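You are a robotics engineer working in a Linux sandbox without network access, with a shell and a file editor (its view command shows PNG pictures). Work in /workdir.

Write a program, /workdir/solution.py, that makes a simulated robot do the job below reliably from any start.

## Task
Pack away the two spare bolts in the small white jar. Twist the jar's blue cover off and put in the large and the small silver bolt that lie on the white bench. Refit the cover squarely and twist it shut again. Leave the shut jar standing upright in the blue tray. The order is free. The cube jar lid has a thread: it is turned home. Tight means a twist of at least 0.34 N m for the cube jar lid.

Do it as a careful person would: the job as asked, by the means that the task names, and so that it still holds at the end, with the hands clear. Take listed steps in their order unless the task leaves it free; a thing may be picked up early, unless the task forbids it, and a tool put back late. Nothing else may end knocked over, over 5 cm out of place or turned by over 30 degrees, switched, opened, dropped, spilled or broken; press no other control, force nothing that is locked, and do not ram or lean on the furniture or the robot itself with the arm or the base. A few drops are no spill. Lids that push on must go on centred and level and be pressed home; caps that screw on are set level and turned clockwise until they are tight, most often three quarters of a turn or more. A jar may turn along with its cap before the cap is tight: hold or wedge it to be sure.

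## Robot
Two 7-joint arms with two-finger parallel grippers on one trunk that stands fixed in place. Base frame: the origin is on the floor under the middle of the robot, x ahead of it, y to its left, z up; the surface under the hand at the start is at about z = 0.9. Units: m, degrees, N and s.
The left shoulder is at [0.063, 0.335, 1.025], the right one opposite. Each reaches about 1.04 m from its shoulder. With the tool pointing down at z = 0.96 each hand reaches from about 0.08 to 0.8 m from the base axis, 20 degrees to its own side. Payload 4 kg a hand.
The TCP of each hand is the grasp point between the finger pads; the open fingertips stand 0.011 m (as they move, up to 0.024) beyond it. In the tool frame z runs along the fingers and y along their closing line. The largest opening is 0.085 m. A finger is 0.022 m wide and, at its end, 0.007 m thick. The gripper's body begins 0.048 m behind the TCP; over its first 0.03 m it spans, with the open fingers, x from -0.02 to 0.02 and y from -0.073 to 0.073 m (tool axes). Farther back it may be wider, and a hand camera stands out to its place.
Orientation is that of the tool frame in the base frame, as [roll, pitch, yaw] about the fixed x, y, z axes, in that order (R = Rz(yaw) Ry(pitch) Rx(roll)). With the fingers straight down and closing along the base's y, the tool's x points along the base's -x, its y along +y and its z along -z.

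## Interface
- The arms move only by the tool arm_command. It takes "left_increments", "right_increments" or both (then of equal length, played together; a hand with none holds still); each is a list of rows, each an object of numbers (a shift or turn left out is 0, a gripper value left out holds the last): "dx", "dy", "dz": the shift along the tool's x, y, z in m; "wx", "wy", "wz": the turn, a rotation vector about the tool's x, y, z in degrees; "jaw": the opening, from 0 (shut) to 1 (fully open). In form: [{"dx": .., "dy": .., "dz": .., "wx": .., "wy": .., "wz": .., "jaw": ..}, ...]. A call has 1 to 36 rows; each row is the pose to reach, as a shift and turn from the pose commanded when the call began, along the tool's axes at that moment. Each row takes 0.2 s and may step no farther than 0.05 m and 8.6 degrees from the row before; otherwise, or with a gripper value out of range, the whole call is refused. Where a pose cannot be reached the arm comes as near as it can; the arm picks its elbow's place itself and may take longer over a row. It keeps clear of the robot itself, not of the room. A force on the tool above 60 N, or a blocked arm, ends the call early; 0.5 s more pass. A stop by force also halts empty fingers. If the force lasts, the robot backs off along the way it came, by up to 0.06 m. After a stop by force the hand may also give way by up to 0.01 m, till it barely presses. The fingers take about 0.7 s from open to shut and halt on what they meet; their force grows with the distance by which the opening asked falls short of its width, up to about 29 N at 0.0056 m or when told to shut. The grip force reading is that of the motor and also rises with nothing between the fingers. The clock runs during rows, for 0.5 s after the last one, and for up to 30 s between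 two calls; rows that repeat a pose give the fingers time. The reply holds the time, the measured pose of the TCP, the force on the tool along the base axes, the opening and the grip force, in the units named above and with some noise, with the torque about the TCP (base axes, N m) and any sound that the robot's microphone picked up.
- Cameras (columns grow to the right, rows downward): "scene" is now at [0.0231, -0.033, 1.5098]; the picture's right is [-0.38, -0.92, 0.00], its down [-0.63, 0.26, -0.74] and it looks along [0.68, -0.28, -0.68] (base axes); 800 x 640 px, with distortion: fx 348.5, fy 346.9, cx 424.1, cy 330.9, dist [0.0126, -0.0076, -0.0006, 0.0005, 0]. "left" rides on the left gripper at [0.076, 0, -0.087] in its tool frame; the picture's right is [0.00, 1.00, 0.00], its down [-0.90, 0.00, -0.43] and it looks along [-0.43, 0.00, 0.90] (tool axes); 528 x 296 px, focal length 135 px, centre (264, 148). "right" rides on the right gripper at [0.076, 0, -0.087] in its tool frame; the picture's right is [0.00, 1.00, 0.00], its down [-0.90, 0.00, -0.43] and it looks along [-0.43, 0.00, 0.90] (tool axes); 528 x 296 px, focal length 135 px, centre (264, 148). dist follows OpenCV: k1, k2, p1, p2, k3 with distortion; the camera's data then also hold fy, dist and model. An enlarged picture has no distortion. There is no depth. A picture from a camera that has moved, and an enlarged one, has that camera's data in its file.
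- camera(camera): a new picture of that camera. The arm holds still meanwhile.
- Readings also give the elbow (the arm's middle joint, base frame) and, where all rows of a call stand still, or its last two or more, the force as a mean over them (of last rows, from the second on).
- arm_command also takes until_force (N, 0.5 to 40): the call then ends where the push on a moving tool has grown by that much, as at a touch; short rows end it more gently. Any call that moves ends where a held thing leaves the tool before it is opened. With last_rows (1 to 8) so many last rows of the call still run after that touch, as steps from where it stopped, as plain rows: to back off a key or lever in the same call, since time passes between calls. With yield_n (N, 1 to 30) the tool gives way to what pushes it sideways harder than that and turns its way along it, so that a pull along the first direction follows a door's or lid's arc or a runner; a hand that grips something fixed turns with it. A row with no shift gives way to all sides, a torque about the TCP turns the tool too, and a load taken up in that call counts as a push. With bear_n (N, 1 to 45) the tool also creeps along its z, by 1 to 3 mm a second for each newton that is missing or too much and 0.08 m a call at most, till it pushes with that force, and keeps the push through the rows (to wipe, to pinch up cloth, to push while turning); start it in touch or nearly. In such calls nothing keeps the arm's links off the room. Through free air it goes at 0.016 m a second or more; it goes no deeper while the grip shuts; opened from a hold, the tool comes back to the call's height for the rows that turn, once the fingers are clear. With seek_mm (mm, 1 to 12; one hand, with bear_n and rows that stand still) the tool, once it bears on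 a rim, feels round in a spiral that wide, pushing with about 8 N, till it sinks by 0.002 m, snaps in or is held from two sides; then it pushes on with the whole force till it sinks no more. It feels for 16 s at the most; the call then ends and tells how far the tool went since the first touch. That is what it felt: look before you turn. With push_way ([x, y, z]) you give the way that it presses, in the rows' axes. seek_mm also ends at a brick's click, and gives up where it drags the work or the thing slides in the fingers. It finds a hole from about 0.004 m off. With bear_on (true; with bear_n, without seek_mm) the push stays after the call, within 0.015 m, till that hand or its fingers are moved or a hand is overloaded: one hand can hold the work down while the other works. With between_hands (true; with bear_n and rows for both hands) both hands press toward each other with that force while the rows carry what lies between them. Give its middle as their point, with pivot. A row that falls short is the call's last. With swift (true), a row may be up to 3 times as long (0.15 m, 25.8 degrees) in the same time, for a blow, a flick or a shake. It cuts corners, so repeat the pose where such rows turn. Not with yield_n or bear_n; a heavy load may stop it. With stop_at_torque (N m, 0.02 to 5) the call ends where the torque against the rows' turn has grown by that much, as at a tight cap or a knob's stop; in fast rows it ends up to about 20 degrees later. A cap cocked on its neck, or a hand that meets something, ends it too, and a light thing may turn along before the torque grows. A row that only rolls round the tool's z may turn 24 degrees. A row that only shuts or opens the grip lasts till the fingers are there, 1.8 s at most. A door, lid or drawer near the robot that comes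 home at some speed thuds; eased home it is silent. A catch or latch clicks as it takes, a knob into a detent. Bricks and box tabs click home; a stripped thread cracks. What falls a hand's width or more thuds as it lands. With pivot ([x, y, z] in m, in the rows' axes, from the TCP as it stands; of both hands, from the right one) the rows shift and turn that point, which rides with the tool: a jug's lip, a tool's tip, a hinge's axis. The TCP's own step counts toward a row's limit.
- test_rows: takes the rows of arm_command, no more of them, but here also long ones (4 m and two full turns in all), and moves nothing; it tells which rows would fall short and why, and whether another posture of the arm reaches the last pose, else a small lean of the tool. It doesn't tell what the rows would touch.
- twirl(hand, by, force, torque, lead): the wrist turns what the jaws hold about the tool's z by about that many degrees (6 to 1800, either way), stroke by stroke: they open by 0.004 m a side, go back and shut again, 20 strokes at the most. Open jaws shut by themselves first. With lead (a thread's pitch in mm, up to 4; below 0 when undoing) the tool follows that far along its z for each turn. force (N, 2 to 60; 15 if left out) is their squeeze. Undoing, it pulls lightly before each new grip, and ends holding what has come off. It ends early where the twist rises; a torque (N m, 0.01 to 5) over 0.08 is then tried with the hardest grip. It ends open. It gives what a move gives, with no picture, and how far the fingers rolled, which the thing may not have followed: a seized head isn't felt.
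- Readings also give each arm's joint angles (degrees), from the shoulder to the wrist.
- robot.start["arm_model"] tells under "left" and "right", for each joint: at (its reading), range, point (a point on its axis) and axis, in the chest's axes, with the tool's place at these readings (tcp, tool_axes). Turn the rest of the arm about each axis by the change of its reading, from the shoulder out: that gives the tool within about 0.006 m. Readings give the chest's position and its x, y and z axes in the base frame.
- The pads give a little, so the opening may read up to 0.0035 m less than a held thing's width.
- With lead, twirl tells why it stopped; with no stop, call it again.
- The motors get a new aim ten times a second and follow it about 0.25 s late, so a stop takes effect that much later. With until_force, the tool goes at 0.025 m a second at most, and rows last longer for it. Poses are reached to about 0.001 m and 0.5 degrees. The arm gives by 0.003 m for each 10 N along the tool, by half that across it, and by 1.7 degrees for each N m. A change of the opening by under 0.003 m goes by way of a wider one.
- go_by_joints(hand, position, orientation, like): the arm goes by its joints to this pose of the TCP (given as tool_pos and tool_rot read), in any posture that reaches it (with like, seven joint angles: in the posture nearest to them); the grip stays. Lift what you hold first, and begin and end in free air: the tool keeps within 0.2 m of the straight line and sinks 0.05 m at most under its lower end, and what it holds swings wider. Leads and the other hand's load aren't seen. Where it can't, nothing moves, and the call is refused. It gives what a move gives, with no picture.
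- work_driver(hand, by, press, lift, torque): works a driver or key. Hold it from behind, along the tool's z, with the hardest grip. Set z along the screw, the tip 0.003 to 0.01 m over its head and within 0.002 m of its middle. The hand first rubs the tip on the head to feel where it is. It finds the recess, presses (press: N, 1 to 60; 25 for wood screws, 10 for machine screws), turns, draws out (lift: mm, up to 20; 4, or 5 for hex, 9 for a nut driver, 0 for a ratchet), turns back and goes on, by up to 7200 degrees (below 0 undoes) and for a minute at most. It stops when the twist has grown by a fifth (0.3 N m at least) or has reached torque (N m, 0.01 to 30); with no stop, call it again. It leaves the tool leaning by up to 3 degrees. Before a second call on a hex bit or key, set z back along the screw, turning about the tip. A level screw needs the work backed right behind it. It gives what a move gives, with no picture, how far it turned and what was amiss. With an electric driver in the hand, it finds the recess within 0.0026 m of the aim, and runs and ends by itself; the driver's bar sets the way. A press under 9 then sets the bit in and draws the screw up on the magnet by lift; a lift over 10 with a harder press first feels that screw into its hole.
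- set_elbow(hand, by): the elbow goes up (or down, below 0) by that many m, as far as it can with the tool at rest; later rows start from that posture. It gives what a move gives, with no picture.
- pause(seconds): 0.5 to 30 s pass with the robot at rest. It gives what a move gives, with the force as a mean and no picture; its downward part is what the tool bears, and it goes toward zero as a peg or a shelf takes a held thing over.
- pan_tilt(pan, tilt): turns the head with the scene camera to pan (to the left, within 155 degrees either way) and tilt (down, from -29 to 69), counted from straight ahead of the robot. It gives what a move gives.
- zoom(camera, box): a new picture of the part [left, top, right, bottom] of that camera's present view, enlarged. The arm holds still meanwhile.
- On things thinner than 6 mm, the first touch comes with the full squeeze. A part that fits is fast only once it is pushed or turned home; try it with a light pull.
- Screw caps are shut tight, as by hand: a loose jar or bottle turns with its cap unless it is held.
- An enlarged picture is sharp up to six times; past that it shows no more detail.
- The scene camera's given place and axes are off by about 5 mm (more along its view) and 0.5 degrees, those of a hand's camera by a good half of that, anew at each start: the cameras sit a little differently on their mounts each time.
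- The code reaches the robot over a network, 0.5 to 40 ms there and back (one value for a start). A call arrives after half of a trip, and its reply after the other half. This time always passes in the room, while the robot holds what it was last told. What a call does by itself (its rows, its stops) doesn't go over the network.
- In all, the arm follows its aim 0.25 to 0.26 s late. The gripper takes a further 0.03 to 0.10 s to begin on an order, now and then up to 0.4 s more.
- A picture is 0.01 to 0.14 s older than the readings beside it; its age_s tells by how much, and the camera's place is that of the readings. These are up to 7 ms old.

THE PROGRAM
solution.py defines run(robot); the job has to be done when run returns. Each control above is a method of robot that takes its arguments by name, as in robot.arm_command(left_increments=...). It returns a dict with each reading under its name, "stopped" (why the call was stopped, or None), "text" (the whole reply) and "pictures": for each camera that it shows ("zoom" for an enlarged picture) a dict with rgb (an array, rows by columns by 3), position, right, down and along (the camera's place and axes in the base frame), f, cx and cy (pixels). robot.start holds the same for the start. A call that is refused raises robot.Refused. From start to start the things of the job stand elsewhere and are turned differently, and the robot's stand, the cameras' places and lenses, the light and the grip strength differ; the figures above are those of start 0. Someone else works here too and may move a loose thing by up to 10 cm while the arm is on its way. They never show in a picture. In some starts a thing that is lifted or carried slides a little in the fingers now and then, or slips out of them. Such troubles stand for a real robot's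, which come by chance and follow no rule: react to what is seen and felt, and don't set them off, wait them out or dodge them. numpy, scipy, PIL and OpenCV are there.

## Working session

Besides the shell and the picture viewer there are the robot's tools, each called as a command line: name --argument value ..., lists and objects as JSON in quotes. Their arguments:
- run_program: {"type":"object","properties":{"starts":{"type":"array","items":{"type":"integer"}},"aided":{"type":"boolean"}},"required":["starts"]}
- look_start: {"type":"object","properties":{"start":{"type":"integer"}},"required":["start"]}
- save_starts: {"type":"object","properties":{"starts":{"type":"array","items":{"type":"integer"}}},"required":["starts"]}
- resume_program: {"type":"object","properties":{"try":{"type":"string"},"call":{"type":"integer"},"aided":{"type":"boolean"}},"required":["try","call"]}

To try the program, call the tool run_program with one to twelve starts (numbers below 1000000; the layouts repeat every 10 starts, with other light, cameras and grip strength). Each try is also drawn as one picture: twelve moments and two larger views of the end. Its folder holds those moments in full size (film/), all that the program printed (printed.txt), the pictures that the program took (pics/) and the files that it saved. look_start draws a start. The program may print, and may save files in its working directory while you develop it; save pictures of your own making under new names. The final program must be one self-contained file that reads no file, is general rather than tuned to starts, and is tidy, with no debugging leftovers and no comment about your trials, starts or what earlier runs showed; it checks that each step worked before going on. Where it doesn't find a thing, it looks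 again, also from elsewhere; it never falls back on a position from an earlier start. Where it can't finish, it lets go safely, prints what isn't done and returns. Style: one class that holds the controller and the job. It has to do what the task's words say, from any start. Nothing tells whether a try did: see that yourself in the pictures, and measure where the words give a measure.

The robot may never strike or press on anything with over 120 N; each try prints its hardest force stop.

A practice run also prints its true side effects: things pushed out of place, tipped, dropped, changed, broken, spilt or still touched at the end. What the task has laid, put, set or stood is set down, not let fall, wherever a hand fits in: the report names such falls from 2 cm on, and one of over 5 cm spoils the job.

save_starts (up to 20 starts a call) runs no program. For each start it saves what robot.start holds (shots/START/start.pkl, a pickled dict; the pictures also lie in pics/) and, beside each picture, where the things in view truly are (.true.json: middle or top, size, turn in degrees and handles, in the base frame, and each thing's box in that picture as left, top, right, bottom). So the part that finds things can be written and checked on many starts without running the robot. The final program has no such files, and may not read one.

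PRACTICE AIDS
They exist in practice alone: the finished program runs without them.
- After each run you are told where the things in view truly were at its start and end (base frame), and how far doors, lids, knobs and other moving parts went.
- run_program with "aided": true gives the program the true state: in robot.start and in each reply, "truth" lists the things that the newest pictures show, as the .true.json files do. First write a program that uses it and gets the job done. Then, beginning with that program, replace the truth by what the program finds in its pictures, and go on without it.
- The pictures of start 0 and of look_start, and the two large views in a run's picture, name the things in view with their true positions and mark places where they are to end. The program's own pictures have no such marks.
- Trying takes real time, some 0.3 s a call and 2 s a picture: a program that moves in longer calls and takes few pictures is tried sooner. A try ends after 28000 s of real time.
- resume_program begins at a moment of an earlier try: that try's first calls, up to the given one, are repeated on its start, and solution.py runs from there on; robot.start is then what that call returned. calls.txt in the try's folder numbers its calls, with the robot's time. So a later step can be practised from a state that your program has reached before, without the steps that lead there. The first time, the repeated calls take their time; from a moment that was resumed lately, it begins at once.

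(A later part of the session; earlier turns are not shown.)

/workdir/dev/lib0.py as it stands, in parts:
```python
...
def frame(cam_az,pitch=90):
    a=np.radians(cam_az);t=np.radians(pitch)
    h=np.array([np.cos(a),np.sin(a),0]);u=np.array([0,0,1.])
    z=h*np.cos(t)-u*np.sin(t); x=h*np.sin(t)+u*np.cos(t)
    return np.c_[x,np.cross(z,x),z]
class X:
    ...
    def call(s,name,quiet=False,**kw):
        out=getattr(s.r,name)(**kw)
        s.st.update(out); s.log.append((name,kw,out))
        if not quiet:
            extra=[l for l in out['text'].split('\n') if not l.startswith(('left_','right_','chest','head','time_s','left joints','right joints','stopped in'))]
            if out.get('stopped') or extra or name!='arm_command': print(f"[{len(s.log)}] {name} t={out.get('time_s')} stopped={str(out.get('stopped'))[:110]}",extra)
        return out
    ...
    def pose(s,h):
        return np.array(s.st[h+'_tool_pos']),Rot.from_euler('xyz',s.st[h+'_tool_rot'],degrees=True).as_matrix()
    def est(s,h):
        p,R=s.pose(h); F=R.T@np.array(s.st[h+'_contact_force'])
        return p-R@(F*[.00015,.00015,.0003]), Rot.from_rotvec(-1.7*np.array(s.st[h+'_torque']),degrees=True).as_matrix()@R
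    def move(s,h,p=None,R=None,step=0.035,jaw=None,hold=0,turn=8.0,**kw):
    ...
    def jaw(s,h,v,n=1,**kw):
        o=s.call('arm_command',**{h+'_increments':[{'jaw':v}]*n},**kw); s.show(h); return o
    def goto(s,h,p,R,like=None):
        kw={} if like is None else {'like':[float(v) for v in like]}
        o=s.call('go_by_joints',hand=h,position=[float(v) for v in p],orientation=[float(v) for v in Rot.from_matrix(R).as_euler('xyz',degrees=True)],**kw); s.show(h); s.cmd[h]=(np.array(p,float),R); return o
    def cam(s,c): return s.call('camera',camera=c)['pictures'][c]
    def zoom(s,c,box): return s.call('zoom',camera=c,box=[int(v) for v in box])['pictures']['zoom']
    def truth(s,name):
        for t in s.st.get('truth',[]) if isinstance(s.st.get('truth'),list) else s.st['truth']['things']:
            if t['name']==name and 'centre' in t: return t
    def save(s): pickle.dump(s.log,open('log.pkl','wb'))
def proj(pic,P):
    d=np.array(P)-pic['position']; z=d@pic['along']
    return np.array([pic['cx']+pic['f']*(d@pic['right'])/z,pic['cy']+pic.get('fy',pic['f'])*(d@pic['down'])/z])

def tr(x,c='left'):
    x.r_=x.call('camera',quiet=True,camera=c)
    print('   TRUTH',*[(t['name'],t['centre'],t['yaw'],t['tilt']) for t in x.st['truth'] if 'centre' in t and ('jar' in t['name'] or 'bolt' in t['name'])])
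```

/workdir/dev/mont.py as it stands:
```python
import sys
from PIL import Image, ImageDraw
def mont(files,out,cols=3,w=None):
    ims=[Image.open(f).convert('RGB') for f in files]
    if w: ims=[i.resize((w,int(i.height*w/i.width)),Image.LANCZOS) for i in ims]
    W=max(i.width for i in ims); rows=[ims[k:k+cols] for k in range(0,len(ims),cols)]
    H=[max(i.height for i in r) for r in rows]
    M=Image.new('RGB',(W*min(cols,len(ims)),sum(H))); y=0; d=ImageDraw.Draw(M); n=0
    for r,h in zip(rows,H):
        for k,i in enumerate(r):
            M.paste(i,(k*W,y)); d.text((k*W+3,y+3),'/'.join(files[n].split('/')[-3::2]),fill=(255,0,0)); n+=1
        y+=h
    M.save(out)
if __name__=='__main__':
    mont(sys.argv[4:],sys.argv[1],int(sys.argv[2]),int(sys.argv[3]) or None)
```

```bash
cd /workdir; cat runs/009_start3/printed.txt | sed "s/('large bolt.*small bolt[^)]*)//" | cut -c1-200
```

```text
[1] pause t=97.0 stopped=None []
    l p[0.47 0.054 0.9383] r[179.8 -71.8 -89.8] F[-0.8 0.2 0.2] T[-0.01 -0.02 0.02] w0.0853 g0.0 [-35, 58, -51, 113, -55, 38, 140]
    l p[0.47 0.0539 0.9346] r[179.8 -72.3 -89.8] F[0.5 -0.7 -0.2] T[0.05 -0.05 0.02] w0.0853 g0.1 [-35, 60, -51, 113, -55, 38, 141]
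    l p[0.4701 0.0541 0.9347] r[179.9 -72.3 -89.9] F[-0.5 -0.2 0.0] T[0.01 0.01 -0.02] w0.0594 g33.9 [-35, 59, -51, 113, -55, 38, 141]
   TRUTH ('cube jar', [0.47, 0.05, 0.938], -90.0, 0)  ('cube jar lid', [0.472, 0.049, 1.007], -150.0, 1)
[6] zoom t=None stopped=None ['2.11 times; it has an f, cx and cy of its own']
    r p[0.4694 0.05 1.0] r[179.9 0.0 -50.1] F[-0.5 1.0 -0.4] T[0.01 -0.01 0.0] w0.0686 g33.9 [70, 45, 60, 65, -37, 89, -68]
[8] arm_command t=104.4 stopped=stopped in row 12 (right hand): the force on the tool changed by as much as was asked; the commanded pose now  []
    r p[0.4692 0.0499 0.9819] r[179.8 0.1 -50.2] F[0.5 -0.3 0.1] T[0.07 0.06 -0.01] w0.0686 g34.2 [70, 45, 59, 67, -38, 86, -68]
   TRUTH ('cube jar', [0.47, 0.049, 0.938], -90.0, 0)  ('cube jar lid', [0.469, 0.05, 0.975], -140.0, 0)
    r p[0.4692 0.0498 0.9818] r[179.9 0.2 -50.2] F[-0.1 0.4 4.8] T[-0.01 0.08 -0.03] w0.0686 g34.3 [70, 45, 59, 67, -38, 86, -68]
    r p[0.4692 0.0499 0.9809] r[-179.8 0.5 -129.6] F[3.0 -0.7 5.2] T[0.1 0.03 0.03] w0.0686 g34.4 [74, 50, 73, 69, -47, 91, -141]
    l p[0.4694 0.054 0.935] r[-179.2 -72.3 -90.9] F[-2.3 0.1 -0.1] T[-0.05 -0.08 -0.04] w0.0594 g34.4 [-35, 59, -51, 113, -55, 38, 142]
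   TRUTH ('cube jar', [0.469, 0.049, 0.938], -90.0, 0)  ('cube jar lid', [0.469, 0.049, 0.974], 140.0, 0)
    r p[0.4694 0.05 0.9811] r[-179.8 0.5 -129.6] F[0.3 0.6 0.8] T[0.0 0.02 -0.03] w0.0796 g0.1 [74, 50, 73, 69, -47, 91, -141]
    r p[0.47 0.0502 0.9816] r[179.6 0.0 -50.2] F[0.3 -0.3 -1.1] T[0.03 -0.01 -0.02] w0.0796 g0.1 [69, 45, 56, 67, -36, 86, -69]
    r p[0.4698 0.0499 0.982] r[179.5 0.0 -50.1] F[-0.6 0.1 2.2] T[-0.02 0.02 0.0] w0.0686 g34.8 [69, 45, 56, 67, -36, 86, -69]
    r p[0.4698 0.0498 0.9819] r[179.5 0.1 -50.1] F[-0.3 -1.6 6.2] T[-0.05 0.13 0.02] w0.0686 g34.6 [68, 45, 56, 67, -36, 86, -69]
    r p[0.4697 0.0497 0.9811] r[179.7 -0.1 -129.8] F[-0.2 -0.2 4.3] T[0.26 -0.05 0.02] w0.0686 g35.0 [73, 50, 70, 68, -46, 91, -142]
    l p[0.4694 0.054 0.9347] r[-179.8 -72.3 -90.3] F[-0.2 1.0 -0.5] T[-0.17 0.18 -0.03] w0.0594 g34.4 [-35, 59, -51, 113, -55, 38, 141]
   TRUTH ('cube jar', [0.47, 0.049, 0.938], -90.0, 0)  ('cube jar lid', [0.47, 0.05, 0.973], 61.0, 0)
    r p[0.4697 0.0495 0.9813] r[179.7 -0.1 -129.8] F[0.8 0.2 -0.5] T[0.01 0.01 0.01] w0.0787 g0.1 [73, 50, 70, 68, -46, 90, -142]
    r p[0.4692 0.0509 0.9817] r[-179.7 0.0 -50.2] F[0.2 1.1 0.0] T[-0.03 0.0 0.01] w0.0787 g0.1 [68, 43, 53, 68, -33, 84, -70]
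    r p[0.469 0.0507 0.9819] r[-179.9 0.0 -50.3] F[-1.3 -0.8 -0.5] T[-0.01 0.03 -0.02] w0.0687 g34.7 [68, 43, 53, 68, -33, 84, -70]
    r p[0.469 0.0506 0.9817] r[-179.8 0.0 -50.2] F[-0.9 -0.8 4.5] T[-0.04 0.08 0.01] w0.0687 g34.8 [68, 43, 53, 68, -33, 84, -70]
    r p[0.47 0.0508 0.9808] r[-179.9 0.1 -129.8] F[0.7 -2.2 4.8] T[-0.11 -0.2 0.04] w0.0687 g34.5 [72, 48, 67, 68, -44, 89, -144]
    l p[0.4692 0.0544 0.9346] r[179.7 -72.2 -89.8] F[0.0 1.1 0.3] T[0.04 0.19 -0.06] w0.0594 g34.6 [-35, 59, -51, 113, -55, 38, 141]
   TRUTH ('cube jar', [0.469, 0.05, 0.937], -90.0, 0)  ('cube jar lid', [0.469, 0.05, 0.972], -19.0, 0)
    r p[0.47 0.0507 0.981] r[-179.8 0.2 -129.8] F[0.0 -0.7 0.1] T[-0.01 0.02 -0.02] w0.0798 g0.1 [72, 48, 67, 68, -43, 89, -144]
    r p[0.4696 0.05 0.981] r[179.9 -0.1 -49.9] F[-0.3 0.5 -0.7] T[-0.02 -0.01 -0.01] w0.0798 g0.0 [66, 42, 49, 67, -30, 83, -72]
    r p[0.4694 0.0499 0.9815] r[179.8 -0.1 -50.0] F[-0.7 -0.2 -0.1] T[-0.03 0.02 -0.02] w0.0683 g34.5 [66, 42, 49, 67, -30, 83, -72]
    r p[0.4695 0.0499 0.9814] r[179.9 0.0 -50.0] F[-0.5 -0.8 4.9] T[-0.07 0.1 0.0] w0.0683 g35.0 [66, 42, 49, 67, -30, 83, -72]
[29] arm_command t=144.2 stopped=stopped in row 6 (right hand): the torque grew by the amount asked; the commanded pose is now the measured one []
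    r p[0.4693 0.0497 0.9813] r[179.9 0.1 -70.3] F[0.3 0.4 0.7] T[-0.02 0.04 -0.32] w0.0683 g34.8 [68, 43, 52, 67, -33, 84, -90]
    l p[0.4693 0.0539 0.9347] r[-179.8 -72.1 -90.4] F[-0.1 0.1 0.6] T[0.06 -0.09 0.38] w0.0594 g34.6 [-35, 59, -51, 113, -55, 38, 141]
   TRUTH ('cube jar', [0.469, 0.049, 0.938], -90.0, 0)  ('cube jar lid', [0.469, 0.049, 0.972], -39.0, 0)
[31] pause t=145.2 stopped=None []
    r p[0.4694 0.0498 0.9813] r[179.9 0.0 -70.2] F[0.2 -0.1 0.8] T[0.03 0.01 -0.13] w0.0683 g34.5 [68, 43, 52, 67, -33, 84, -90]
    l p[0.4694 0.054 0.9347] r[-179.7 -72.1 -90.6] F[-0.2 -1.1 0.5] T[0.0 0.02 0.06] w0.0594 g34.4 [-35, 59, -51, 113, -55, 38, 141]
    r p[0.4692 0.0499 0.9813] r[179.9 0.1 -69.8] F[-0.5 0.6 -0.4] T[0.0 0.0 -0.02] w0.0852 g0.1 [68, 43, 52, 67, -33, 84, -90]
   TRUTH ('cube jar', [0.47, 0.049, 0.938], -91.0, 0)  ('cube jar lid', [0.469, 0.049, 0.972], -39.0, 0)
[34] zoom t=None stopped=None ['2.11 times; it has an f, cx and cy of its own']
```

```bash
cd /workdir/dev; cat > e7.py <<'E'
def run(robot):
    x=X(robot)
    x.show=lambda h:None
    def T(): return x.st['right_torque'][2],x.st['left_torque'][2],x.st['right_tool_rot'][2],x.st['right_tool_pos'][2]
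    def lid():
        x.call('camera',quiet=True,camera='left'); a=x.truth('cube jar lid');b=x.truth('cube jar'); return a['yaw'],b['yaw'],a['centre'][2]
    try:
        x.call('pause',seconds=0.5)
        x.cmd={h:x.est(h) for h in ('left','right')}
        J=np.array([0.4693,0.0498,0.9812])
        x.move('right',J,frame(-70))
        x.jaw('right',0)
        az=-70
        for k in range(25):
            az-=2
            x.move('right',J,frame(az),hold=5); print(az,T(),lid() if k%3==0 else '')
            if abs(T()[0])>0.9: break
        for k in range(25):
            az+=2.5
            x.move('right',J,frame(az),hold=5); print(az,T(),lid() if k%3==0 else '')
    finally: x.save()
E
cat lib0.py e7.py > ../solution.py; tail -2 ../runs/009_start3/calls.txt
```

```text
89 146.4 s camera
90 146.4 s zoom
```

resume_program --try "009_start3" --call 88 --aided true

```text
start 3: the program ran to its end; ended at 209 s after 49 calls; force stops 0; side effects: cube jar is still touched; cube jar/cap is still touched; picture: runs/010_start3/film.png
truly, at the start (base frame, m): cube jar middle [0.47, 0.05, 0.938], turned -90.0 degrees; large bolt middle [0.46, 0.27, 0.907], turned -168.0 degrees; small bolt middle [0.46, -0.064, 0.905], turned -111.0 degrees; blue tray top [0.369, -0.321, 0.902], turned -5.0 degrees; cube jar lid middle [0.47, 0.05, 0.971], turned -90.0 degrees; blue tray middle [0.369, -0.321, 0.916], turned -5.0 degrees; fibreboard offcut middle [0.653, 0.063, 0.903], turned -125.0 degrees; usb stick middle [0.676, -0.035, 0.904], turned -70.0 degrees; yellow cube middle [0.7, -0.128, 0.915], turned -102.0 degrees; red cube middle [0.7, -0.175, 0.915], turned -89.0 degrees; green cube middle [0.7, -0.222, 0.915], turned -100.0 degrees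; marker pen middle [0.65, 0.34, 0.909], turned -78.0 degrees
truly, at the end (base frame, m): cube jar middle [0.47, 0.049, 0.938], turned -91.0 degrees; large bolt middle [0.46, 0.27, 0.907], turned -168.0 degrees; small bolt middle [0.46, -0.064, 0.905], turned -111.0 degrees; blue tray top [0.369, -0.321, 0.902], turned -5.0 degrees; cube jar lid middle [0.47, 0.049, 0.972], turned 5.0 degrees; usb stick middle [0.676, -0.035, 0.904], turned -70.0 degrees; hex key middle [0.72, 0.23, 0.902], turned -110.0 degrees; yellow cube middle [0.7, -0.128, 0.915], turned -102.0 degrees; fibreboard offcut middle [0.773, 0.011, 0.903], turned -70.0 degrees; red cube middle [0.7, -0.175, 0.915], turned -89.0 degrees; marker pen middle [0.65, 0.34, 0.909], turned -78.0 degrees; yellow cube middle [0.758, -0.175, 0.915], turned -98.0 degrees; spares tray middle [0.76, -0.175, 0.912], turned -90.0 degrees; blue tray middle [0.369, -0.321, 0.916], turned -5.0 degrees; red cube middle [0.816, -0.128, 0.915], turned -96.0 degrees; green cube middle [0.758, -0.222, 0.915], turned -85.0 degrees
[1] pause t=147.0 stopped=None []
-72 (0.41, -0.43, -71.1, 0.9812) (-40.0, -91.0, 0.972)
-74 (0.52, -0.51, -72.9, 0.9812) 
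-76 (0.55, -0.56, -74.9, 0.9812) 
-78 (0.62, -0.62, -76.8, 0.9812) (-46.0, -92.0, 0.972)
-80 (0.52, -0.57, -78.6, 0.9812) 
-82 (0.57, -0.51, -80.7, 0.9812) 
-84 (0.6, -0.58, -82.9, 0.9812) (-52.0, -92.0, 0.972)
-86 (0.82, -0.85, -84.2, 0.9812) 
-88 (1.34, -1.35, -85.5, 0.9811) 
-85.5 (0.78, -0.79, -84.3, 0.9811) (-53.0, -93.0, 0.972)
-83.0 (-0.03, 0.03, -82.9, 0.981) 
-80.5 (-0.55, 0.57, -81.3, 0.981) 
-78.0 (-0.67, 0.63, -79.0, 0.9811) (-48.0, -90.0, 0.972)
-75.5 (-0.51, 0.52, -76.6, 0.9811) 
-73.0 (-0.57, 0.54, -74.0, 0.9811) 
-70.5 (-0.47, 0.44, -71.3, 0.9812) (-40.0, -91.0, 0.972)
-68.0 (-0.45, 0.39, -68.7, 0.9812) 
-65.5 (-0.27, 0.27, -65.8, 0.9813) 
-63.0 (-0.28, 0.27, -63.2, 0.9814) (-32.0, -91.0, 0.972)
-60.5 (-0.21, 0.25, -60.8, 0.9814) 
-58.0 (-0.14, 0.13, -58.1, 0.9814) 
-55.5 (-0.14, 0.06, -55.6, 0.9814) (-25.0, -91.0, 0.972)
-53.0 (-0.06, 0.08, -53.0, 0.9814) 
-50.5 (-0.05, 0.07, -50.6, 0.9813) 
-48.0 (-0.04, 0.01, -48.1, 0.9814) (-17.0, -91.0, 0.972)
-45.5 (-0.09, 0.06, -45.6, 0.9814) 
-43.0 (-0.05, 0.07, -42.9, 0.9814) 
-40.5 (-0.03, 0.08, -40.4, 0.9814) (-10.0, -91.0, 0.972)
-38.0 (-0.05, 0.04, -37.9, 0.9814) 
-35.5 (-0.08, 0.04, -35.3, 0.9815) 
-33.0 (-0.06, 0.02, -33.1, 0.9815) (-2.0, -91.0, 0.972)
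-30.5 (-0.06, 0.08, -30.6, 0.9815) 
-28.0 (-0.06, 0.04, -28.1, 0.9815) 
-25.5 (-0.09, 0.08, -25.4, 0.9816) (5.0, -91.0, 0.972)
```

```bash
cd /workdir/dev; cat > e8.py <<'E'
def run(robot):
    x=X(robot)
    def zo(h,P,half):
        p=x.cam(h); c=proj(p,P); x.zoom(h,[c[0]-half*1.7,c[1]-half,c[0]+half*1.7,c[1]+half])
    try:
        x.call('pause',seconds=0.5)
        x.cmd={h:x.est(h) for h in ('left','right')}
        J=np.array([0.47,0.05,0])
        x.move('left',[0.47,0.054,0.935],frame(-90,18)); x.jaw('left',1)
        x.move('left',[0.47,0.12,0.97],frame(-90,18))
        x.move('left',[0.47,0.2,1.05],frame(-90,18))
        x.move('right',[0.54,-0.2,1.02],frame(-30))
        x.move('right',[0.54,-0.2,0.935],frame(-30))
        x.move('right',[0.54,-0.2,0.905],frame(-30),step=0.003,until_force=3)
        x.jaw('right',1)
        x.move('right',[0.54,-0.2,1.0],frame(-30)); zo('right',[0.54,-0.2,0.914],45)
        x.goto('left',[0.46,0.3,1.1],frame(-20),[10,20,0,80,0,80,10])
        for h,name,P,yaw,wid in (('right','small bolt',[0.46,-0.064],-111,0.01),('left','large bolt',[0.46,0.27],12,0.013)):
            R=frame(yaw)
            x.move(h,P+[1.03],R,jaw=1); zo(h,P+[0.905],30)
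            x.move(h,P+[0.96],R,jaw=0.36,hold=3); zo(h,P+[0.905],30)
            x.move(h,P+[0.932],R)
            x.move(h,P+[0.915],R,step=0.002,until_force=3); zo(h,P+[0.905],30)
            z=x.pose(h)[0][2]
            x.move(h,P+[z+0.0015],R)
            x.jaw(h,0); tr(x,h)
            x.move(h,P+[1.02],R,step=0.02); tr(x,h); zo(h,P+[1.0],30)
            x.move(h,J+[0,0,1.02],R); zo(h,J+[0,0,0.97],55)
            x.move(h,J+[0,0,0.955],R,step=0.003,until_force=3); tr(x,h)
            z=x.pose(h)[0][2]
            x.move(h,J+[0,0,z+0.003],R); zo(h,J+[0,0,0.97],70)
            x.jaw(h,0.2,3); tr(x,h)
            x.move(h,J+[0,0,1.03],R)
            x.move(h,J+[0,0,1.01]-0.076*R[:,0],R,jaw=1,hold=3); zo(h,J+[0,0,0.94],45)
            x.move(h,[0.4,0.4 if h=='left' else -0.4,1.1],R)
        x.call('pan_tilt',pan=0,tilt=52)
        p=x.cam('scene');c=proj(p,[0.47,0.05,0.95]); x.zoom('scene',[c[0]-60,c[1]-50,c[0]+60,c[1]+50])
    finally: x.save()
E
cat lib0.py e8.py > ../solution.py
```

```text
(no output)
```

resume_program --try "008_start3" --call 56 --aided true

```text
start 3: the program ran to its end; ended at 169 s after 80 calls; force stops 0; side effects: none; picture: runs/011_start3/film.png
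truly, at the start (base frame, m): cube jar middle [0.47, 0.05, 0.938], turned -90.0 degrees; large bolt middle [0.46, 0.27, 0.907], turned -168.0 degrees; small bolt middle [0.46, -0.064, 0.905], turned -111.0 degrees; blue tray top [0.369, -0.321, 0.902], turned -5.0 degrees; cube jar lid middle [0.47, 0.05, 0.971], turned -90.0 degrees; blue tray middle [0.369, -0.321, 0.916], turned -5.0 degrees; fibreboard offcut middle [0.653, 0.063, 0.903], turned -125.0 degrees; usb stick middle [0.676, -0.035, 0.904], turned -70.0 degrees; yellow cube middle [0.7, -0.128, 0.915], turned -102.0 degrees; red cube middle [0.7, -0.175, 0.915], turned -89.0 degrees; green cube middle [0.7, -0.222, 0.915], turned -100.0 degrees; marker pen middle [0.65, 0.34, 0.909], turned -78.0 degrees
truly, at the end (base frame, m): cube jar middle [0.472, 0.05, 0.938], turned -90.0 degrees; large bolt middle [0.468, 0.042, 0.91], turned -146.0 degrees; small bolt middle [0.477, 0.066, 0.916], turned 59.0 degrees; blue tray top [0.369, -0.321, 0.902], turned -5.0 degrees; blue tray middle [0.369, -0.321, 0.916], turned -5.0 degrees; cube jar lid middle [0.54, -0.2, 0.907], turned -120.0 degrees; marker pen middle [0.65, 0.34, 0.909], turned -78.0 degrees; catch tray middle [0.72, -0.374, 0.916], turned -92.0 degrees; green cube middle [0.7, -0.222, 0.915], turned -100.0 degrees; hex key middle [0.72, 0.23, 0.902], turned -110.0 degrees; red cube middle [0.7, -0.175, 0.915], turned -89.0 degrees; green cube middle [0.758, -0.222, 0.915], turned -85.0 degrees; yellow cube middle [0.7, -0.128, 0.915], turned -102.0 degrees; motor plug middle [0.813, -0.502, 0.96], turned -92.0 degrees
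], -167.0, 1) ('small bolt', [0.476, 0.066, 0.916], 59.0, 95) ('cube jar lid', [0.54, -0.2, 0.907], -120.0, 0)
    l p[0.4604 0.2711 1.0192] r[180.0 0.1 11.9] F[-0.1 -0.1 0.0] T[-0.02 0.03 0.0] w0.0147 g35.6 [8, 15, 0, 94, 0, 71, -20]
   TRUTH ('cube jar', [0.47, 0.05, 0.938], -90.0, 0) ('large bolt', [0.461, 0.271, 1.001], -167.0, 1) ('small bolt', [0.476, 0.066, 0.916], 59.0, 95) ('cube jar lid', [0.54, -0.2, 0.907], -120.0, 0)
[61] camera t=None stopped=None ['taken']
[62] zoom t=None stopped=None ['4.93 times; it has an f, cx and cy of its own']
    l p[0.4695 0.0493 1.0181] r[-179.9 0.0 11.9] F[0.2 -0.4 -0.4] T[-0.02 0.01 -0.04] w0.0147 g35.1 [31, 27, -5, 76, 2, 77, -48]
[64] camera t=None stopped=None ['taken']
[65] zoom t=None stopped=None ['2.69 times; it has an f, cx and cy of its own']
[66] arm_command t=160.6 stopped=stopped in row 22 (left hand): the force on the tool changed by as much as was asked; the commanded pose now l []
    l p[0.4694 0.0503 0.9581] r[180.0 0.1 11.9] F[-0.4 -0.4 0.7] T[0.01 0.04 0.01] w0.0147 g35.2 [31, 30, -5, 84, 3, 67, -48]
   TRUTH ('cube jar', [0.47, 0.05, 0.938], -90.0, 0) ('large bolt', [0.469, 0.05, 0.94], -167.0, 1) ('small bolt', [0.476, 0.066, 0.916], 59.0, 96) ('cube jar lid', [0.54, -0.2, 0.907], -120.0, 0)
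    l p[0.4682 0.0502 0.9614] r[179.9 0.1 11.9] F[-1.2 -0.2 -0.8] T[0.02 -0.03 0.0] w0.0147 g34.6 [31, 29, -5, 83, 3, 67, -48]
[69] camera t=None stopped=None ['taken']
[70] zoom t=None stopped=None ['2.11 times; it has an f, cx and cy of its own']
    l p[0.4683 0.0502 0.9612] r[179.9 0.1 11.9] F[0.9 0.1 0.7] T[-0.01 0.01 0.0] w0.0173 g0.1 [31, 29, -5, 83, 3, 67, -48]
   TRUTH ('cube jar', [0.472, 0.05, 0.938], -90.0, 0) ('large bolt', [0.468, 0.042, 0.91], -146.0, 60) ('small bolt', [0.477, 0.066, 0.916], 59.0, 95) ('cube jar lid', [0.54, -0.2, 0.907], -120.0, 0)
    l p[0.4673 0.0507 1.0291] r[179.9 0.1 11.9] F[0.5 0.0 -1.5] T[0.01 0.0 -0.01] w0.0173 g0.1 [31, 26, -5, 75, 2, 78, -48]
    l p[0.3957 0.035 1.0108] r[180.0 0.2 12.0] F[0.2 0.0 0.0] T[0.01 0.02 0.01] w0.0853 g0.1 [37, 21, -6, 87, 2, 72, -55]
[75] camera t=None stopped=None ['taken']
[76] zoom t=None stopped=None ['3.29 times; it has an f, cx and cy of its own']
    l p[0.3993 0.3997 1.0991] r[179.8 0.1 12.1] F[0.9 -0.1 -0.2] T[0.0 -0.01 -0.01] w0.0853 g0.1 [0, 4, 13, 92, -1, 84, 1]
[78] pan_tilt t=169.2 stopped=None []
[79] camera t=None stopped=None ['taken']
[80] zoom t=None stopped=None ['6.37 times; it has an f, cx and cy of its own']
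```

```bash
cd /workdir; cat runs/011_start3/printed.txt | grep -v "taken\|times;" | cut -c1-220; cd dev; python3 mont.py ../pics/a.png 3 0 ../runs/011_start3/pics/*zoom.png
```

```text
[1] pause t=97.0 stopped=None []
    l p[0.4698 0.0539 0.9347] r[179.7 -72.3 -89.7] F[-0.2 -0.4 0.2] T[0.01 0.0 -0.07] w0.0592 g34.6 [-35, 60, -51, 113, -55, 38, 141]
    l p[0.4696 0.0537 0.9348] r[179.7 -72.3 -89.7] F[-0.7 0.1 0.8] T[-0.01 0.04 -0.05] w0.0854 g0.1 [-35, 59, -51, 113, -55, 38, 141]
    l p[0.4708 0.1217 0.9704] r[179.8 -72.3 -89.7] F[-0.5 -0.2 -0.1] T[0.03 -0.01 0.0] w0.0854 g0.0 [-43, 53, -49, 111, -48, 50, 134]
    l p[0.4698 0.2017 1.0492] r[179.8 -72.2 -89.6] F[-0.1 0.2 -0.3] T[0.0 0.0 0.02] w0.0854 g0.0 [-53, 44, -49, 103, -43, 68, 124]
    r p[0.5392 -0.2004 1.023] r[-180.0 -0.3 -30.2] F[-0.3 0.6 -0.5] T[-0.01 -0.03 -0.01] w0.0686 g34.4 [47, 34, 58, 77, -28, 83, -22]
    r p[0.539 -0.1995 0.9334] r[180.0 0.1 -30.1] F[0.0 0.2 1.0] T[-0.04 -0.02 0.01] w0.0686 g34.6 [46, 38, 53, 87, -32, 70, -18]
[8] arm_command t=107.0 stopped=stopped in row 8 (right hand): the force on the tool changed by as much as was asked; the commanded pose now l []
    r p[0.5396 -0.1991 0.917] r[180.0 0.1 -30.1] F[0.9 -0.1 1.5] T[0.0 0.01 0.0] w0.0686 g34.6 [46, 40, 53, 89, -34, 69, -17]
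    r p[0.5396 -0.1992 0.9169] r[180.0 0.1 -30.1] F[-0.4 -0.6 -0.7] T[0.0 -0.04 -0.01] w0.0853 g0.0 [46, 40, 53, 89, -34, 69, -17]
    r p[0.5404 -0.1999 0.9997] r[-179.9 0.0 -30.1] F[-0.1 0.3 0.0] T[-0.04 -0.03 -0.02] w0.0853 g0.1 [46, 35, 55, 80, -28, 80, -21]
[13] go_by_joints t=115.3 stopped=None []
    l p[0.4601 0.2999 1.1005] r[-180.0 0.1 -20.2] F[-0.1 1.0 -0.3] T[0.01 0.02 0.03] w0.0854 g0.0 [2, 12, -3, 82, 1, 85, 15]
    r p[0.4587 -0.0634 1.0298] r[180.0 -0.1 -110.9] F[-0.2 -0.4 0.2] T[0.07 0.02 -0.03] w0.0853 g0.1 [75, 41, 80, 80, -40, 91, -110]
    r p[0.4574 -0.0637 0.9607] r[179.9 0.1 -110.5] F[-0.4 0.1 0.3] T[0.0 0.01 0.02] w0.0311 g0.1 [75, 44, 76, 89, -44, 82, -106]
    r p[0.457 -0.0633 0.9329] r[179.9 0.0 -110.5] F[-0.5 0.1 0.2] T[-0.02 0.0 0.01] w0.0311 g0.0 [75, 47, 76, 92, -46, 79, -104]
[21] arm_command t=122.8 stopped=stopped in row 7 (right hand): the force on the tool changed by as much as was asked; the commanded pose now l []
    r p[0.4607 -0.0649 0.9235] r[179.9 0.0 -111.0] F[-0.5 0.3 -0.2] T[-0.03 0.01 0.03] w0.0306 g0.2 [74, 48, 75, 92, -47, 78, -104]
    r p[0.4604 -0.0639 0.9245] r[179.9 0.1 -111.0] F[0.2 0.2 -0.4] T[0.01 0.01 0.0] w0.0311 g0.0 [74, 48, 75, 92, -47, 78, -104]
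    r p[0.4595 -0.0639 0.9246] r[179.9 0.1 -111.0] F[-0.6 -0.2 0.2] T[0.0 0.01 0.01] w0.0112 g35.2 [74, 47, 75, 92, -47, 78, -104]
   TRUTH ('cube jar', [0.47, 0.049, 0.938], -90.0, 0) ('large bolt', [0.46, 0.27, 0.907], -168.0, 0) ('small bolt', [0.459, -0.064, 0.905], -110.0, 0) ('cube jar lid', [0.54, -0.2, 0.907], -120.0, 0)
    r p[0.4598 -0.0636 1.0204] r[-180.0 0.0 -111.0] F[-0.8 0.3 0.2] T[-0.03 -0.02 0.01] w0.0112 g34.8 [75, 42, 80, 81, -41, 90, -109]
   TRUTH ('cube jar', [0.47, 0.049, 0.938], -90.0, 0) ('large bolt', [0.46, 0.27, 0.907], -168.0, 0) ('small bolt', [0.46, -0.064, 1.001], -110.0, 0) ('cube jar lid', [0.54, -0.2, 0.907], -120.0, 0)
    r p[0.4694 0.0484 1.0192] r[-179.9 -0.2 -111.1] F[0.3 0.0 0.4] T[0.05 0.03 -0.01] w0.0098 g34.5 [72, 49, 74, 63, -46, 97, -124]
[34] arm_command t=133.2 stopped=stopped in row 22 (right hand): the force on the tool changed by as much as was asked; the commanded pose now  []
    r p[0.47 0.0499 0.9569] r[-180.0 -0.1 -111.0] F[-0.2 -0.3 0.2] T[-0.02 0.01 -0.01] w0.0098 g34.2 [74, 52, 73, 70, -49, 89, -121]
   TRUTH ('cube jar', [0.47, 0.049, 0.938], -90.0, 0) ('large bolt', [0.46, 0.27, 0.907], -168.0, 0) ('small bolt', [0.47, 0.05, 0.937], -108.0, 30) ('cube jar lid', [0.54, -0.2, 0.907], -120.0, 0)
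    r p[0.4699 0.0498 0.9595] r[-179.9 -0.1 -111.0] F[0.1 -0.3 -0.4] T[0.0 0.0 -0.03] w0.0098 g34.9 [74, 52, 73, 70, -49, 89, -121]
    r p[0.47 0.0499 0.9596] r[-179.9 -0.1 -111.0] F[-0.2 0.6 0.0] T[0.0 -0.02 -0.01] w0.0169 g0.1 [74, 52, 73, 70, -49, 89, -121]
   TRUTH ('cube jar', [0.47, 0.05, 0.938], -90.0, 0) ('large bolt', [0.46, 0.27, 0.907], -168.0, 0) ('small bolt', [0.476, 0.066, 0.916], 59.0, 95) ('cube jar lid', [0.54, -0.2, 0.907], -120.0, 0)
    r p[0.4673 0.0514 1.0283] r[-179.9 -0.1 -111.0] F[0.0 -0.5 1.2] T[0.02 -0.03 -0.02] w0.0169 g0.1 [72, 48, 73, 61, -46, 98, -126]
    r p[0.4989 0.1216 1.0135] r[180.0 0.3 -111.0] F[0.3 0.0 0.9] T[-0.02 0.01 0.06] w0.0848 g0.1 [64, 56, 69, 40, -53, 104, -137]
    r p[0.3991 -0.4017 1.1016] r[180.0 0.2 -110.9] F[0.5 0.9 -0.2] T[-0.02 0.02 0.04] w0.0848 g0.2 [58, 15, 89, 93, -15, 87, -79]
    l p[0.4585 0.2696 1.0288] r[180.0 0.1 12.0] F[-0.1 -0.1 -1.1] T[0.02 -0.01 0.03] w0.0854 g0.1 [8, 14, 0, 93, 0, 73, -20]
    l p[0.4591 0.2696 0.9598] r[180.0 0.1 11.9] F[-0.6 0.5 -0.2] T[0.01 -0.01 -0.02] w0.0314 g0.1 [8, 18, 0, 102, 0, 60, -20]
    l p[0.4599 0.2684 0.9317] r[180.0 0.1 11.9] F[-0.1 -0.3 -0.6] T[0.0 -0.01 -0.04] w0.0314 g0.1 [8, 20, 0, 104, 0, 56, -20]
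[53] arm_command t=149.8 stopped=stopped in row 7 (left hand): the force on the tool changed by as much as was asked; the commanded pose now li []
    l p[0.4602 0.2694 0.9233] r[180.0 0.1 11.9] F[-0.6 0.4 -0.9] T[0.02 0.01 0.0] w0.0314 g0.1 [8, 21, 0, 105, 0, 54, -20]
    l p[0.46 0.2707 0.9249] r[179.9 0.1 11.9] F[-1.0 -0.8 0.3] T[-0.01 -0.04 -0.01] w0.0314 g0.1 [8, 21, 0, 105, 0, 54, -20]
    l p[0.46 0.2708 0.9251] r[179.9 0.1 11.9] F[0.5 0.1 0.0] T[0.0 0.0 0.06] w0.0147 g34.4 [8, 21, 0, 105, 0, 54, -20]
   TRUTH ('cube jar', [0.47, 0.05, 0.938], -90.0, 0) ('large bolt', [0.46, 0.271, 0.907], -167.0, 1) ('small bolt', [0.476, 0.066, 0.916], 59.0, 95) ('cube jar lid', [0.54, -0.2, 0.907], -120.0, 0)
    l p[0.4604 0.2711 1.0192] r[180.0 0.1 11.9] F[-0.1 -0.1 0.0] T[-0.02 0.03 0.0] w0.0147 g35.6 [8, 15, 0, 94, 0, 71, -20]
   TRUTH ('cube jar', [0.47, 0.05, 0.938], -90.0, 0) ('large bolt', [0.461, 0.271, 1.001], -167.0, 1) ('small bolt', [0.476, 0.066, 0.916], 59.0, 95) ('cube jar lid', [0.54, -0.2, 0.907], -120.0, 0)
    l p[0.4695 0.0493 1.0181] r[-179.9 0.0 11.9] F[0.2 -0.4 -0.4] T[-0.02 0.01 -0.04] w0.0147 g35.1 [31, 27, -5, 76, 2, 77, -48]
[66] arm_command t=160.6 stopped=stopped in row 22 (left hand): the force on the tool changed by as much as was asked; the commanded pose now l []
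    l p[0.4694 0.0503 0.9581] r[180.0 0.1 11.9] F[-0.4 -0.4 0.7] T[0.01 0.04 0.01] w0.0147 g35.2 [31, 30, -5, 84, 3, 67, -48]
   TRUTH ('cube jar', [0.47, 0.05, 0.938], -90.0, 0) ('large bolt', [0.469, 0.05, 0.94], -167.0, 1) ('small bolt', [0.476, 0.066, 0.916], 59.0, 96) ('cube jar lid', [0.54, -0.2, 0.907], -120.0, 0)
    l p[0.4682 0.0502 0.9614] r[179.9 0.1 11.9] F[-1.2 -0.2 -0.8] T[0.02 -0.03 0.0] w0.0147 g34.6 [31, 29, -5, 83, 3, 67, -48]
    l p[0.4683 0.0502 0.9612] r[179.9 0.1 11.9] F[0.9 0.1 0.7] T[-0.01 0.01 0.0] w0.0173 g0.1 [31, 29, -5, 83, 3, 67, -48]
   TRUTH ('cube jar', [0.472, 0.05, 0.938], -90.0, 0) ('large bolt', [0.468, 0.042, 0.91], -146.0, 60) ('small bolt', [0.477, 0.066, 0.916], 59.0, 95) ('cube jar lid', [0.54, -0.2, 0.907], -120.0, 0)
    l p[0.4673 0.0507 1.0291] r[179.9 0.1 11.9] F[0.5 0.0 -1.5] T[0.01 0.0 -0.01] w0.0173 g0.1 [31, 26, -5, 75, 2, 78, -48]
    l p[0.3957 0.035 1.0108] r[180.0 0.2 12.0] F[0.2 0.0 0.0] T[0.01 0.02 0.01] w0.0853 g0.1 [37, 21, -6, 87, 2, 72, -55]
    l p[0.3993 0.3997 1.0991] r[179.8 0.1 12.1] F[0.9 -0.1 -0.2] T[0.0 -0.01 -0.01] w0.0853 g0.1 [0, 4, 13, 92, -1, 84, 1]
[78] pan_tilt t=169.2 stopped=None []
```

View /workdir/pics/a.png

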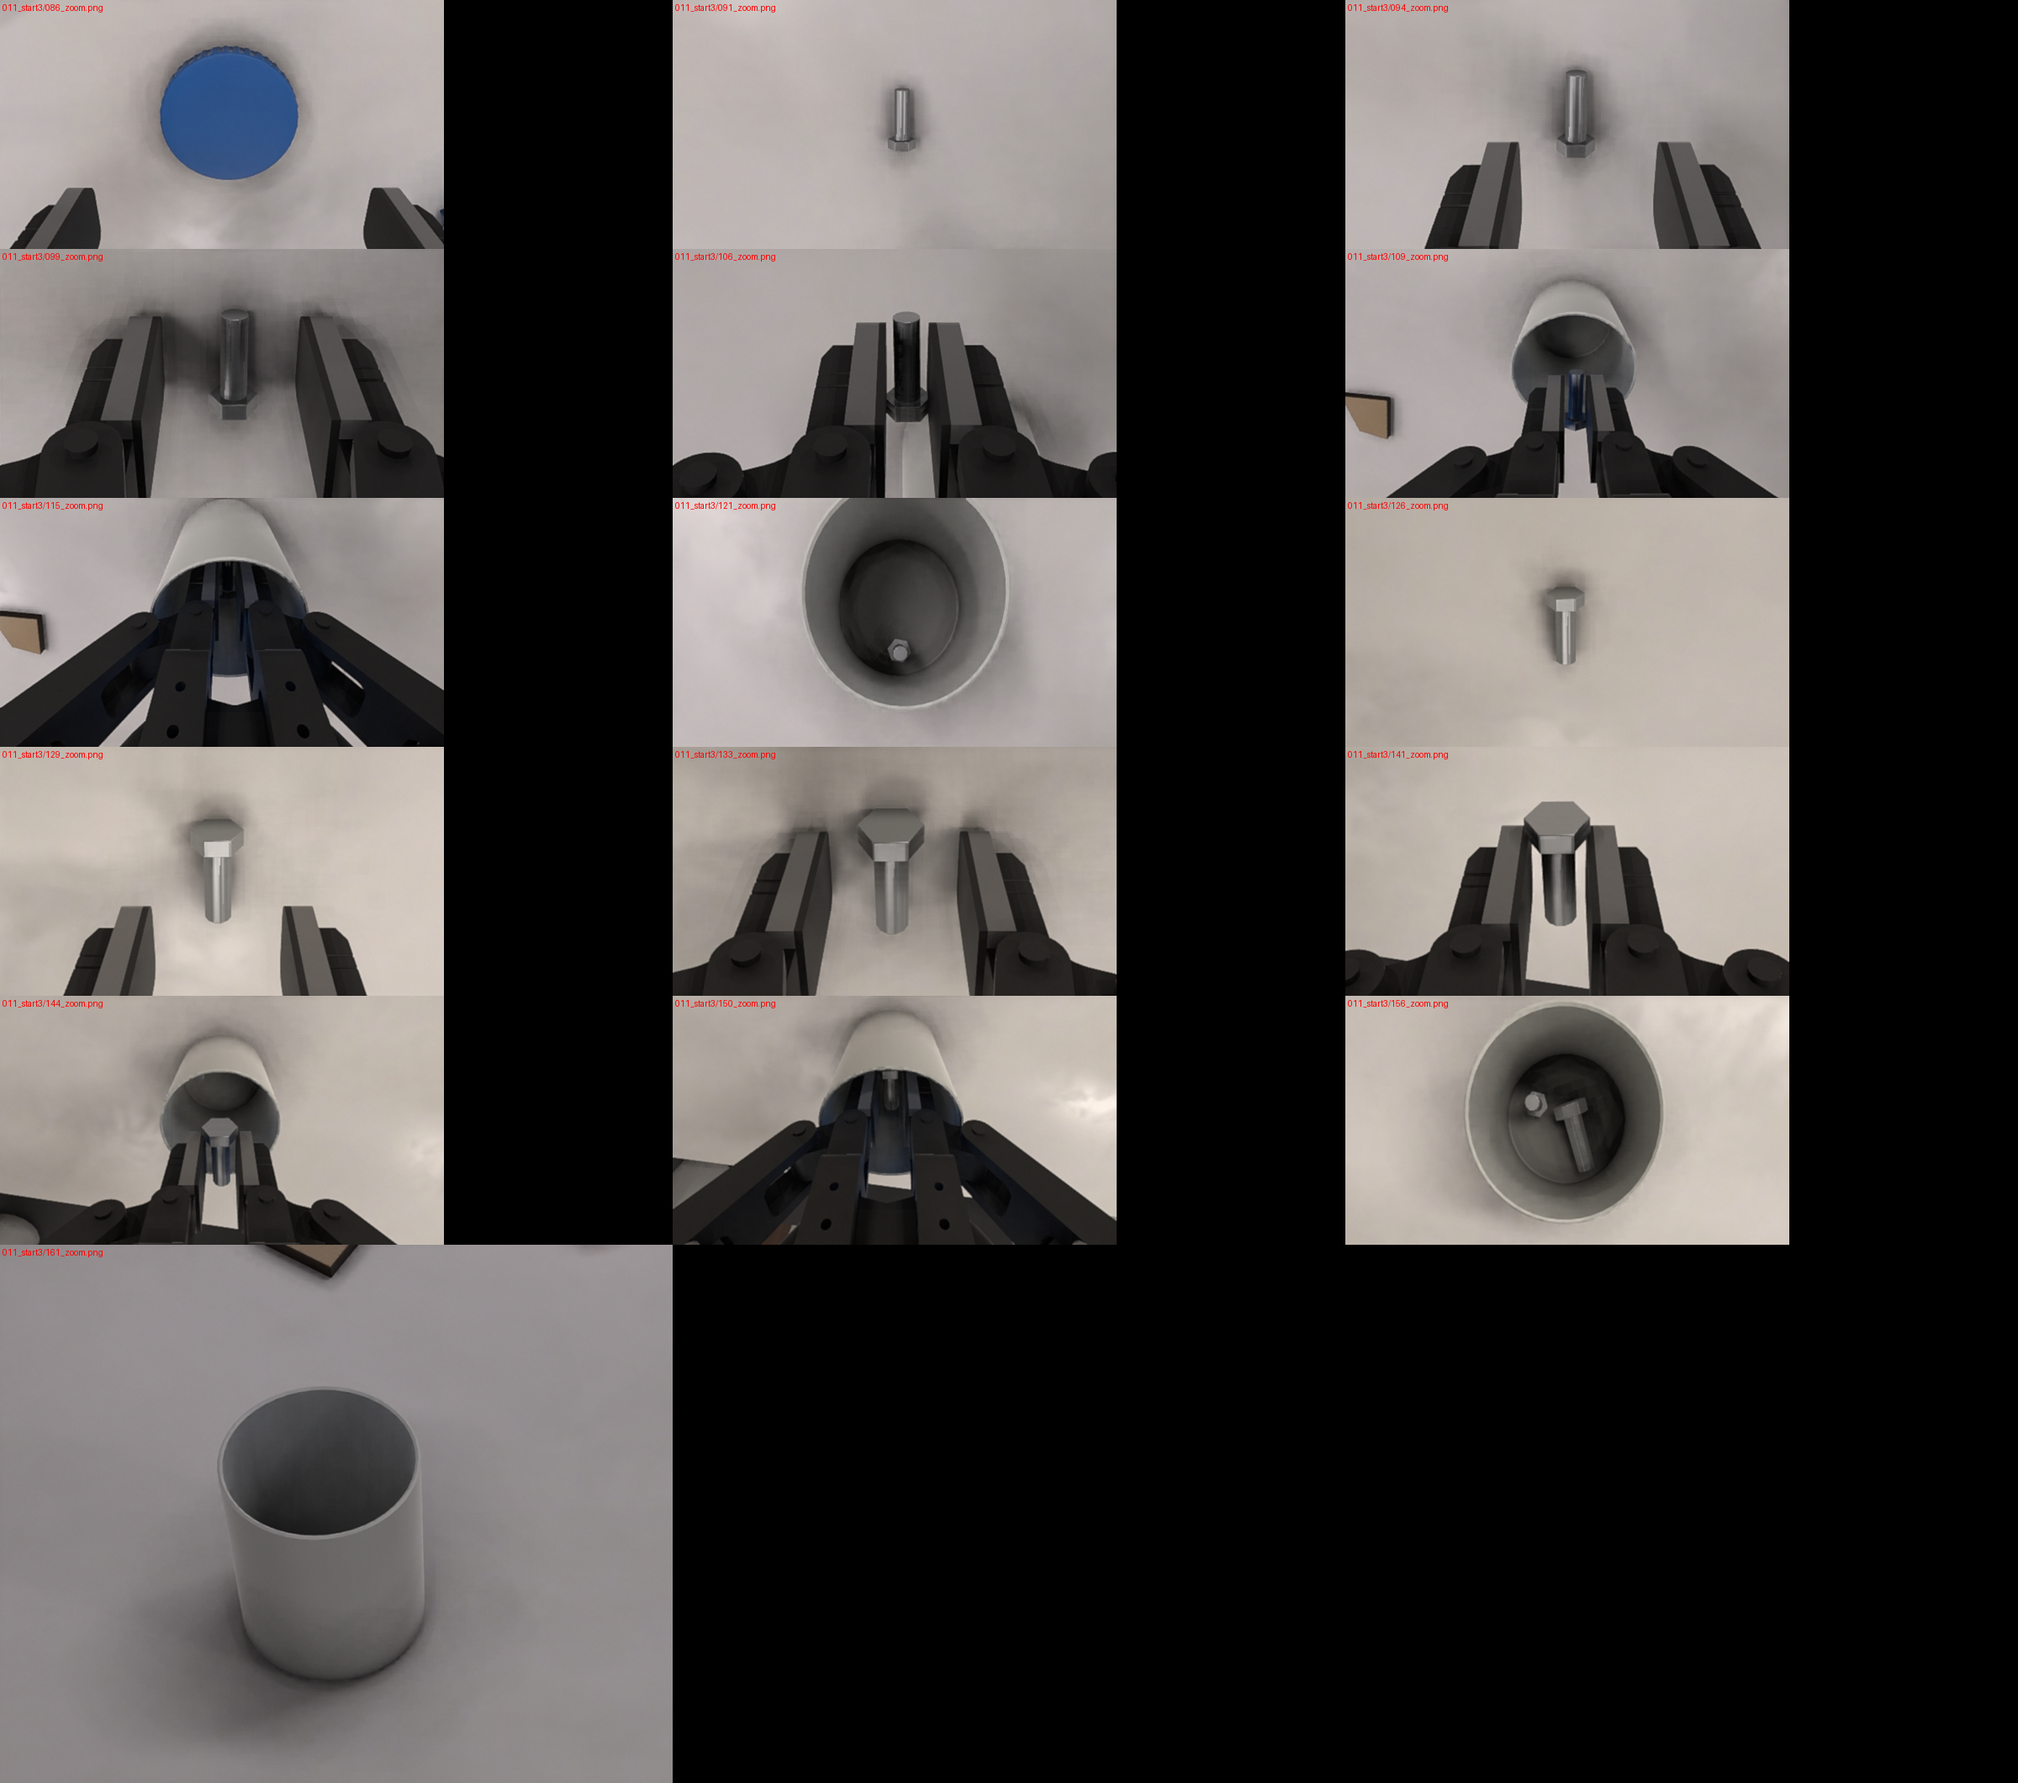

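```bash
cd /workdir/dev; cat > e9.py <<'E'
SH={'left':np.array([0.063,0.335]),'right':np.array([0.063,-0.335])}
def run(robot):
    x=X(robot); x.show=lambda h:None
    data=[]; T={}
    rng=np.random.default_rng(int(abs(robot.start['head pan, tilt'][0])*10))
    mount={}
    for h in SH:
        p,R=x.pose(h); c=robot.start['pictures'][h]
        mount[h]=(R.T@(c['position']-p),R.T@c['right'],R.T@c['down'],R.T@c['along'],c['f'],c['cx'],c['cy'])
    def keep(tag,h,pic):
        for t in x.st['truth']:
            if 'centre' in t:
                if t['name'] in T and np.linalg.norm(np.subtract(T[t['name']]['centre'],t['centre']))>0.004 and ('jar' in t['name'] or 'bolt' in t['name'] or 'blue tray' in t['name']): print('MOVED',t['name'],T[t['name']]['centre'],t['centre'],'at',tag,h,x.st['time_s'],x.st[h+'_tool_pos'] if h!='scene' else '')
                T[t['name']]=t
        data.append(dict(tag=tag,cam=h,pic=pic,truth=dict(T),pose=x.pose(h) if h!='scene' else None))
    def zo(tag,h,P,half):
        p,R=x.pose(h);m=mount[h]
        c=proj(dict(position=p+R@m[0],right=R@m[1],down=R@m[2],along=R@m[3],f=m[4],cx=m[5],cy=m[6]),P)
        keep(tag,h,x.call('zoom',quiet=True,camera=h,box=[int(v) for v in (c[0]-half*1.78,c[1]-half,c[0]+half*1.78,c[1]+half)])['pictures']['zoom'])
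    def armaz(h,P):
        d=np.array(P[:2])-SH[h]; return np.degrees(np.arctan2(d[1],d[0]))
    def go(h,P,rel): x.move(h,P,frame(armaz(h,P)+rel),hold=2)
    park={'left':[0.36,0.55,1.17],'right':[0.36,-0.62,1.17]}
    try:
        x.call('pan_tilt',pan=0,tilt=52)
        for h,rel in (('left',-60),('right',60)):
            x.goto(h,park[h],frame(armaz(h,park[h])+rel),[-35,10,0,75,0,95,60])
        keep('base','scene',x.cam('scene')); base=data[-1]['pic']
        for y in (0.3,-0.05,-0.4):
            c=proj(base,[0.48,y,0.9]); keep('tile','scene',x.zoom('scene',[c[0]-135,c[1]-108,min(799,c[0]+135),c[1]+108]))
        for h in ('right','left'):
            near=lambda n:n in T and np.linalg.norm(T[n]['centre'][:2]-SH[h])<0.645
            if near('cube jar lid'):
                for rel in (0,-90):
                    J=T['cube jar lid']['centre'][:2]
                    go(h,J+[1.04],rel); zo('lid',h,J+[0.975],52)
                keep('wide',h,x.cam(h))
                if h=='left':
                    J=T['cube jar lid']['centre'][:2]; a=armaz(h,J); P=np.r_[J,1.1]-0.076*frame(a)[:,0]
                    x.move(h,P,frame(a),hold=2); zo('overjar',h,J+[0.9],62)
            for n in ('large bolt','small bolt','blue tray'):
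                if near(n):
                    J=T[n]['centre'][:2]
                    go(h,J+[1.03],rng.uniform(-70,70)); zo(n,h,J+[0.905],60 if 'tray' in n else 32)
                    if 'bolt' in n: keep('wide',h,x.cam(h))
            go(h,park[h],0)
    finally: pickle.dump(data,open('data.pkl','wb'))
E
cat lib0.py e9.py > ../solution.py
```

```text
(no output)
```

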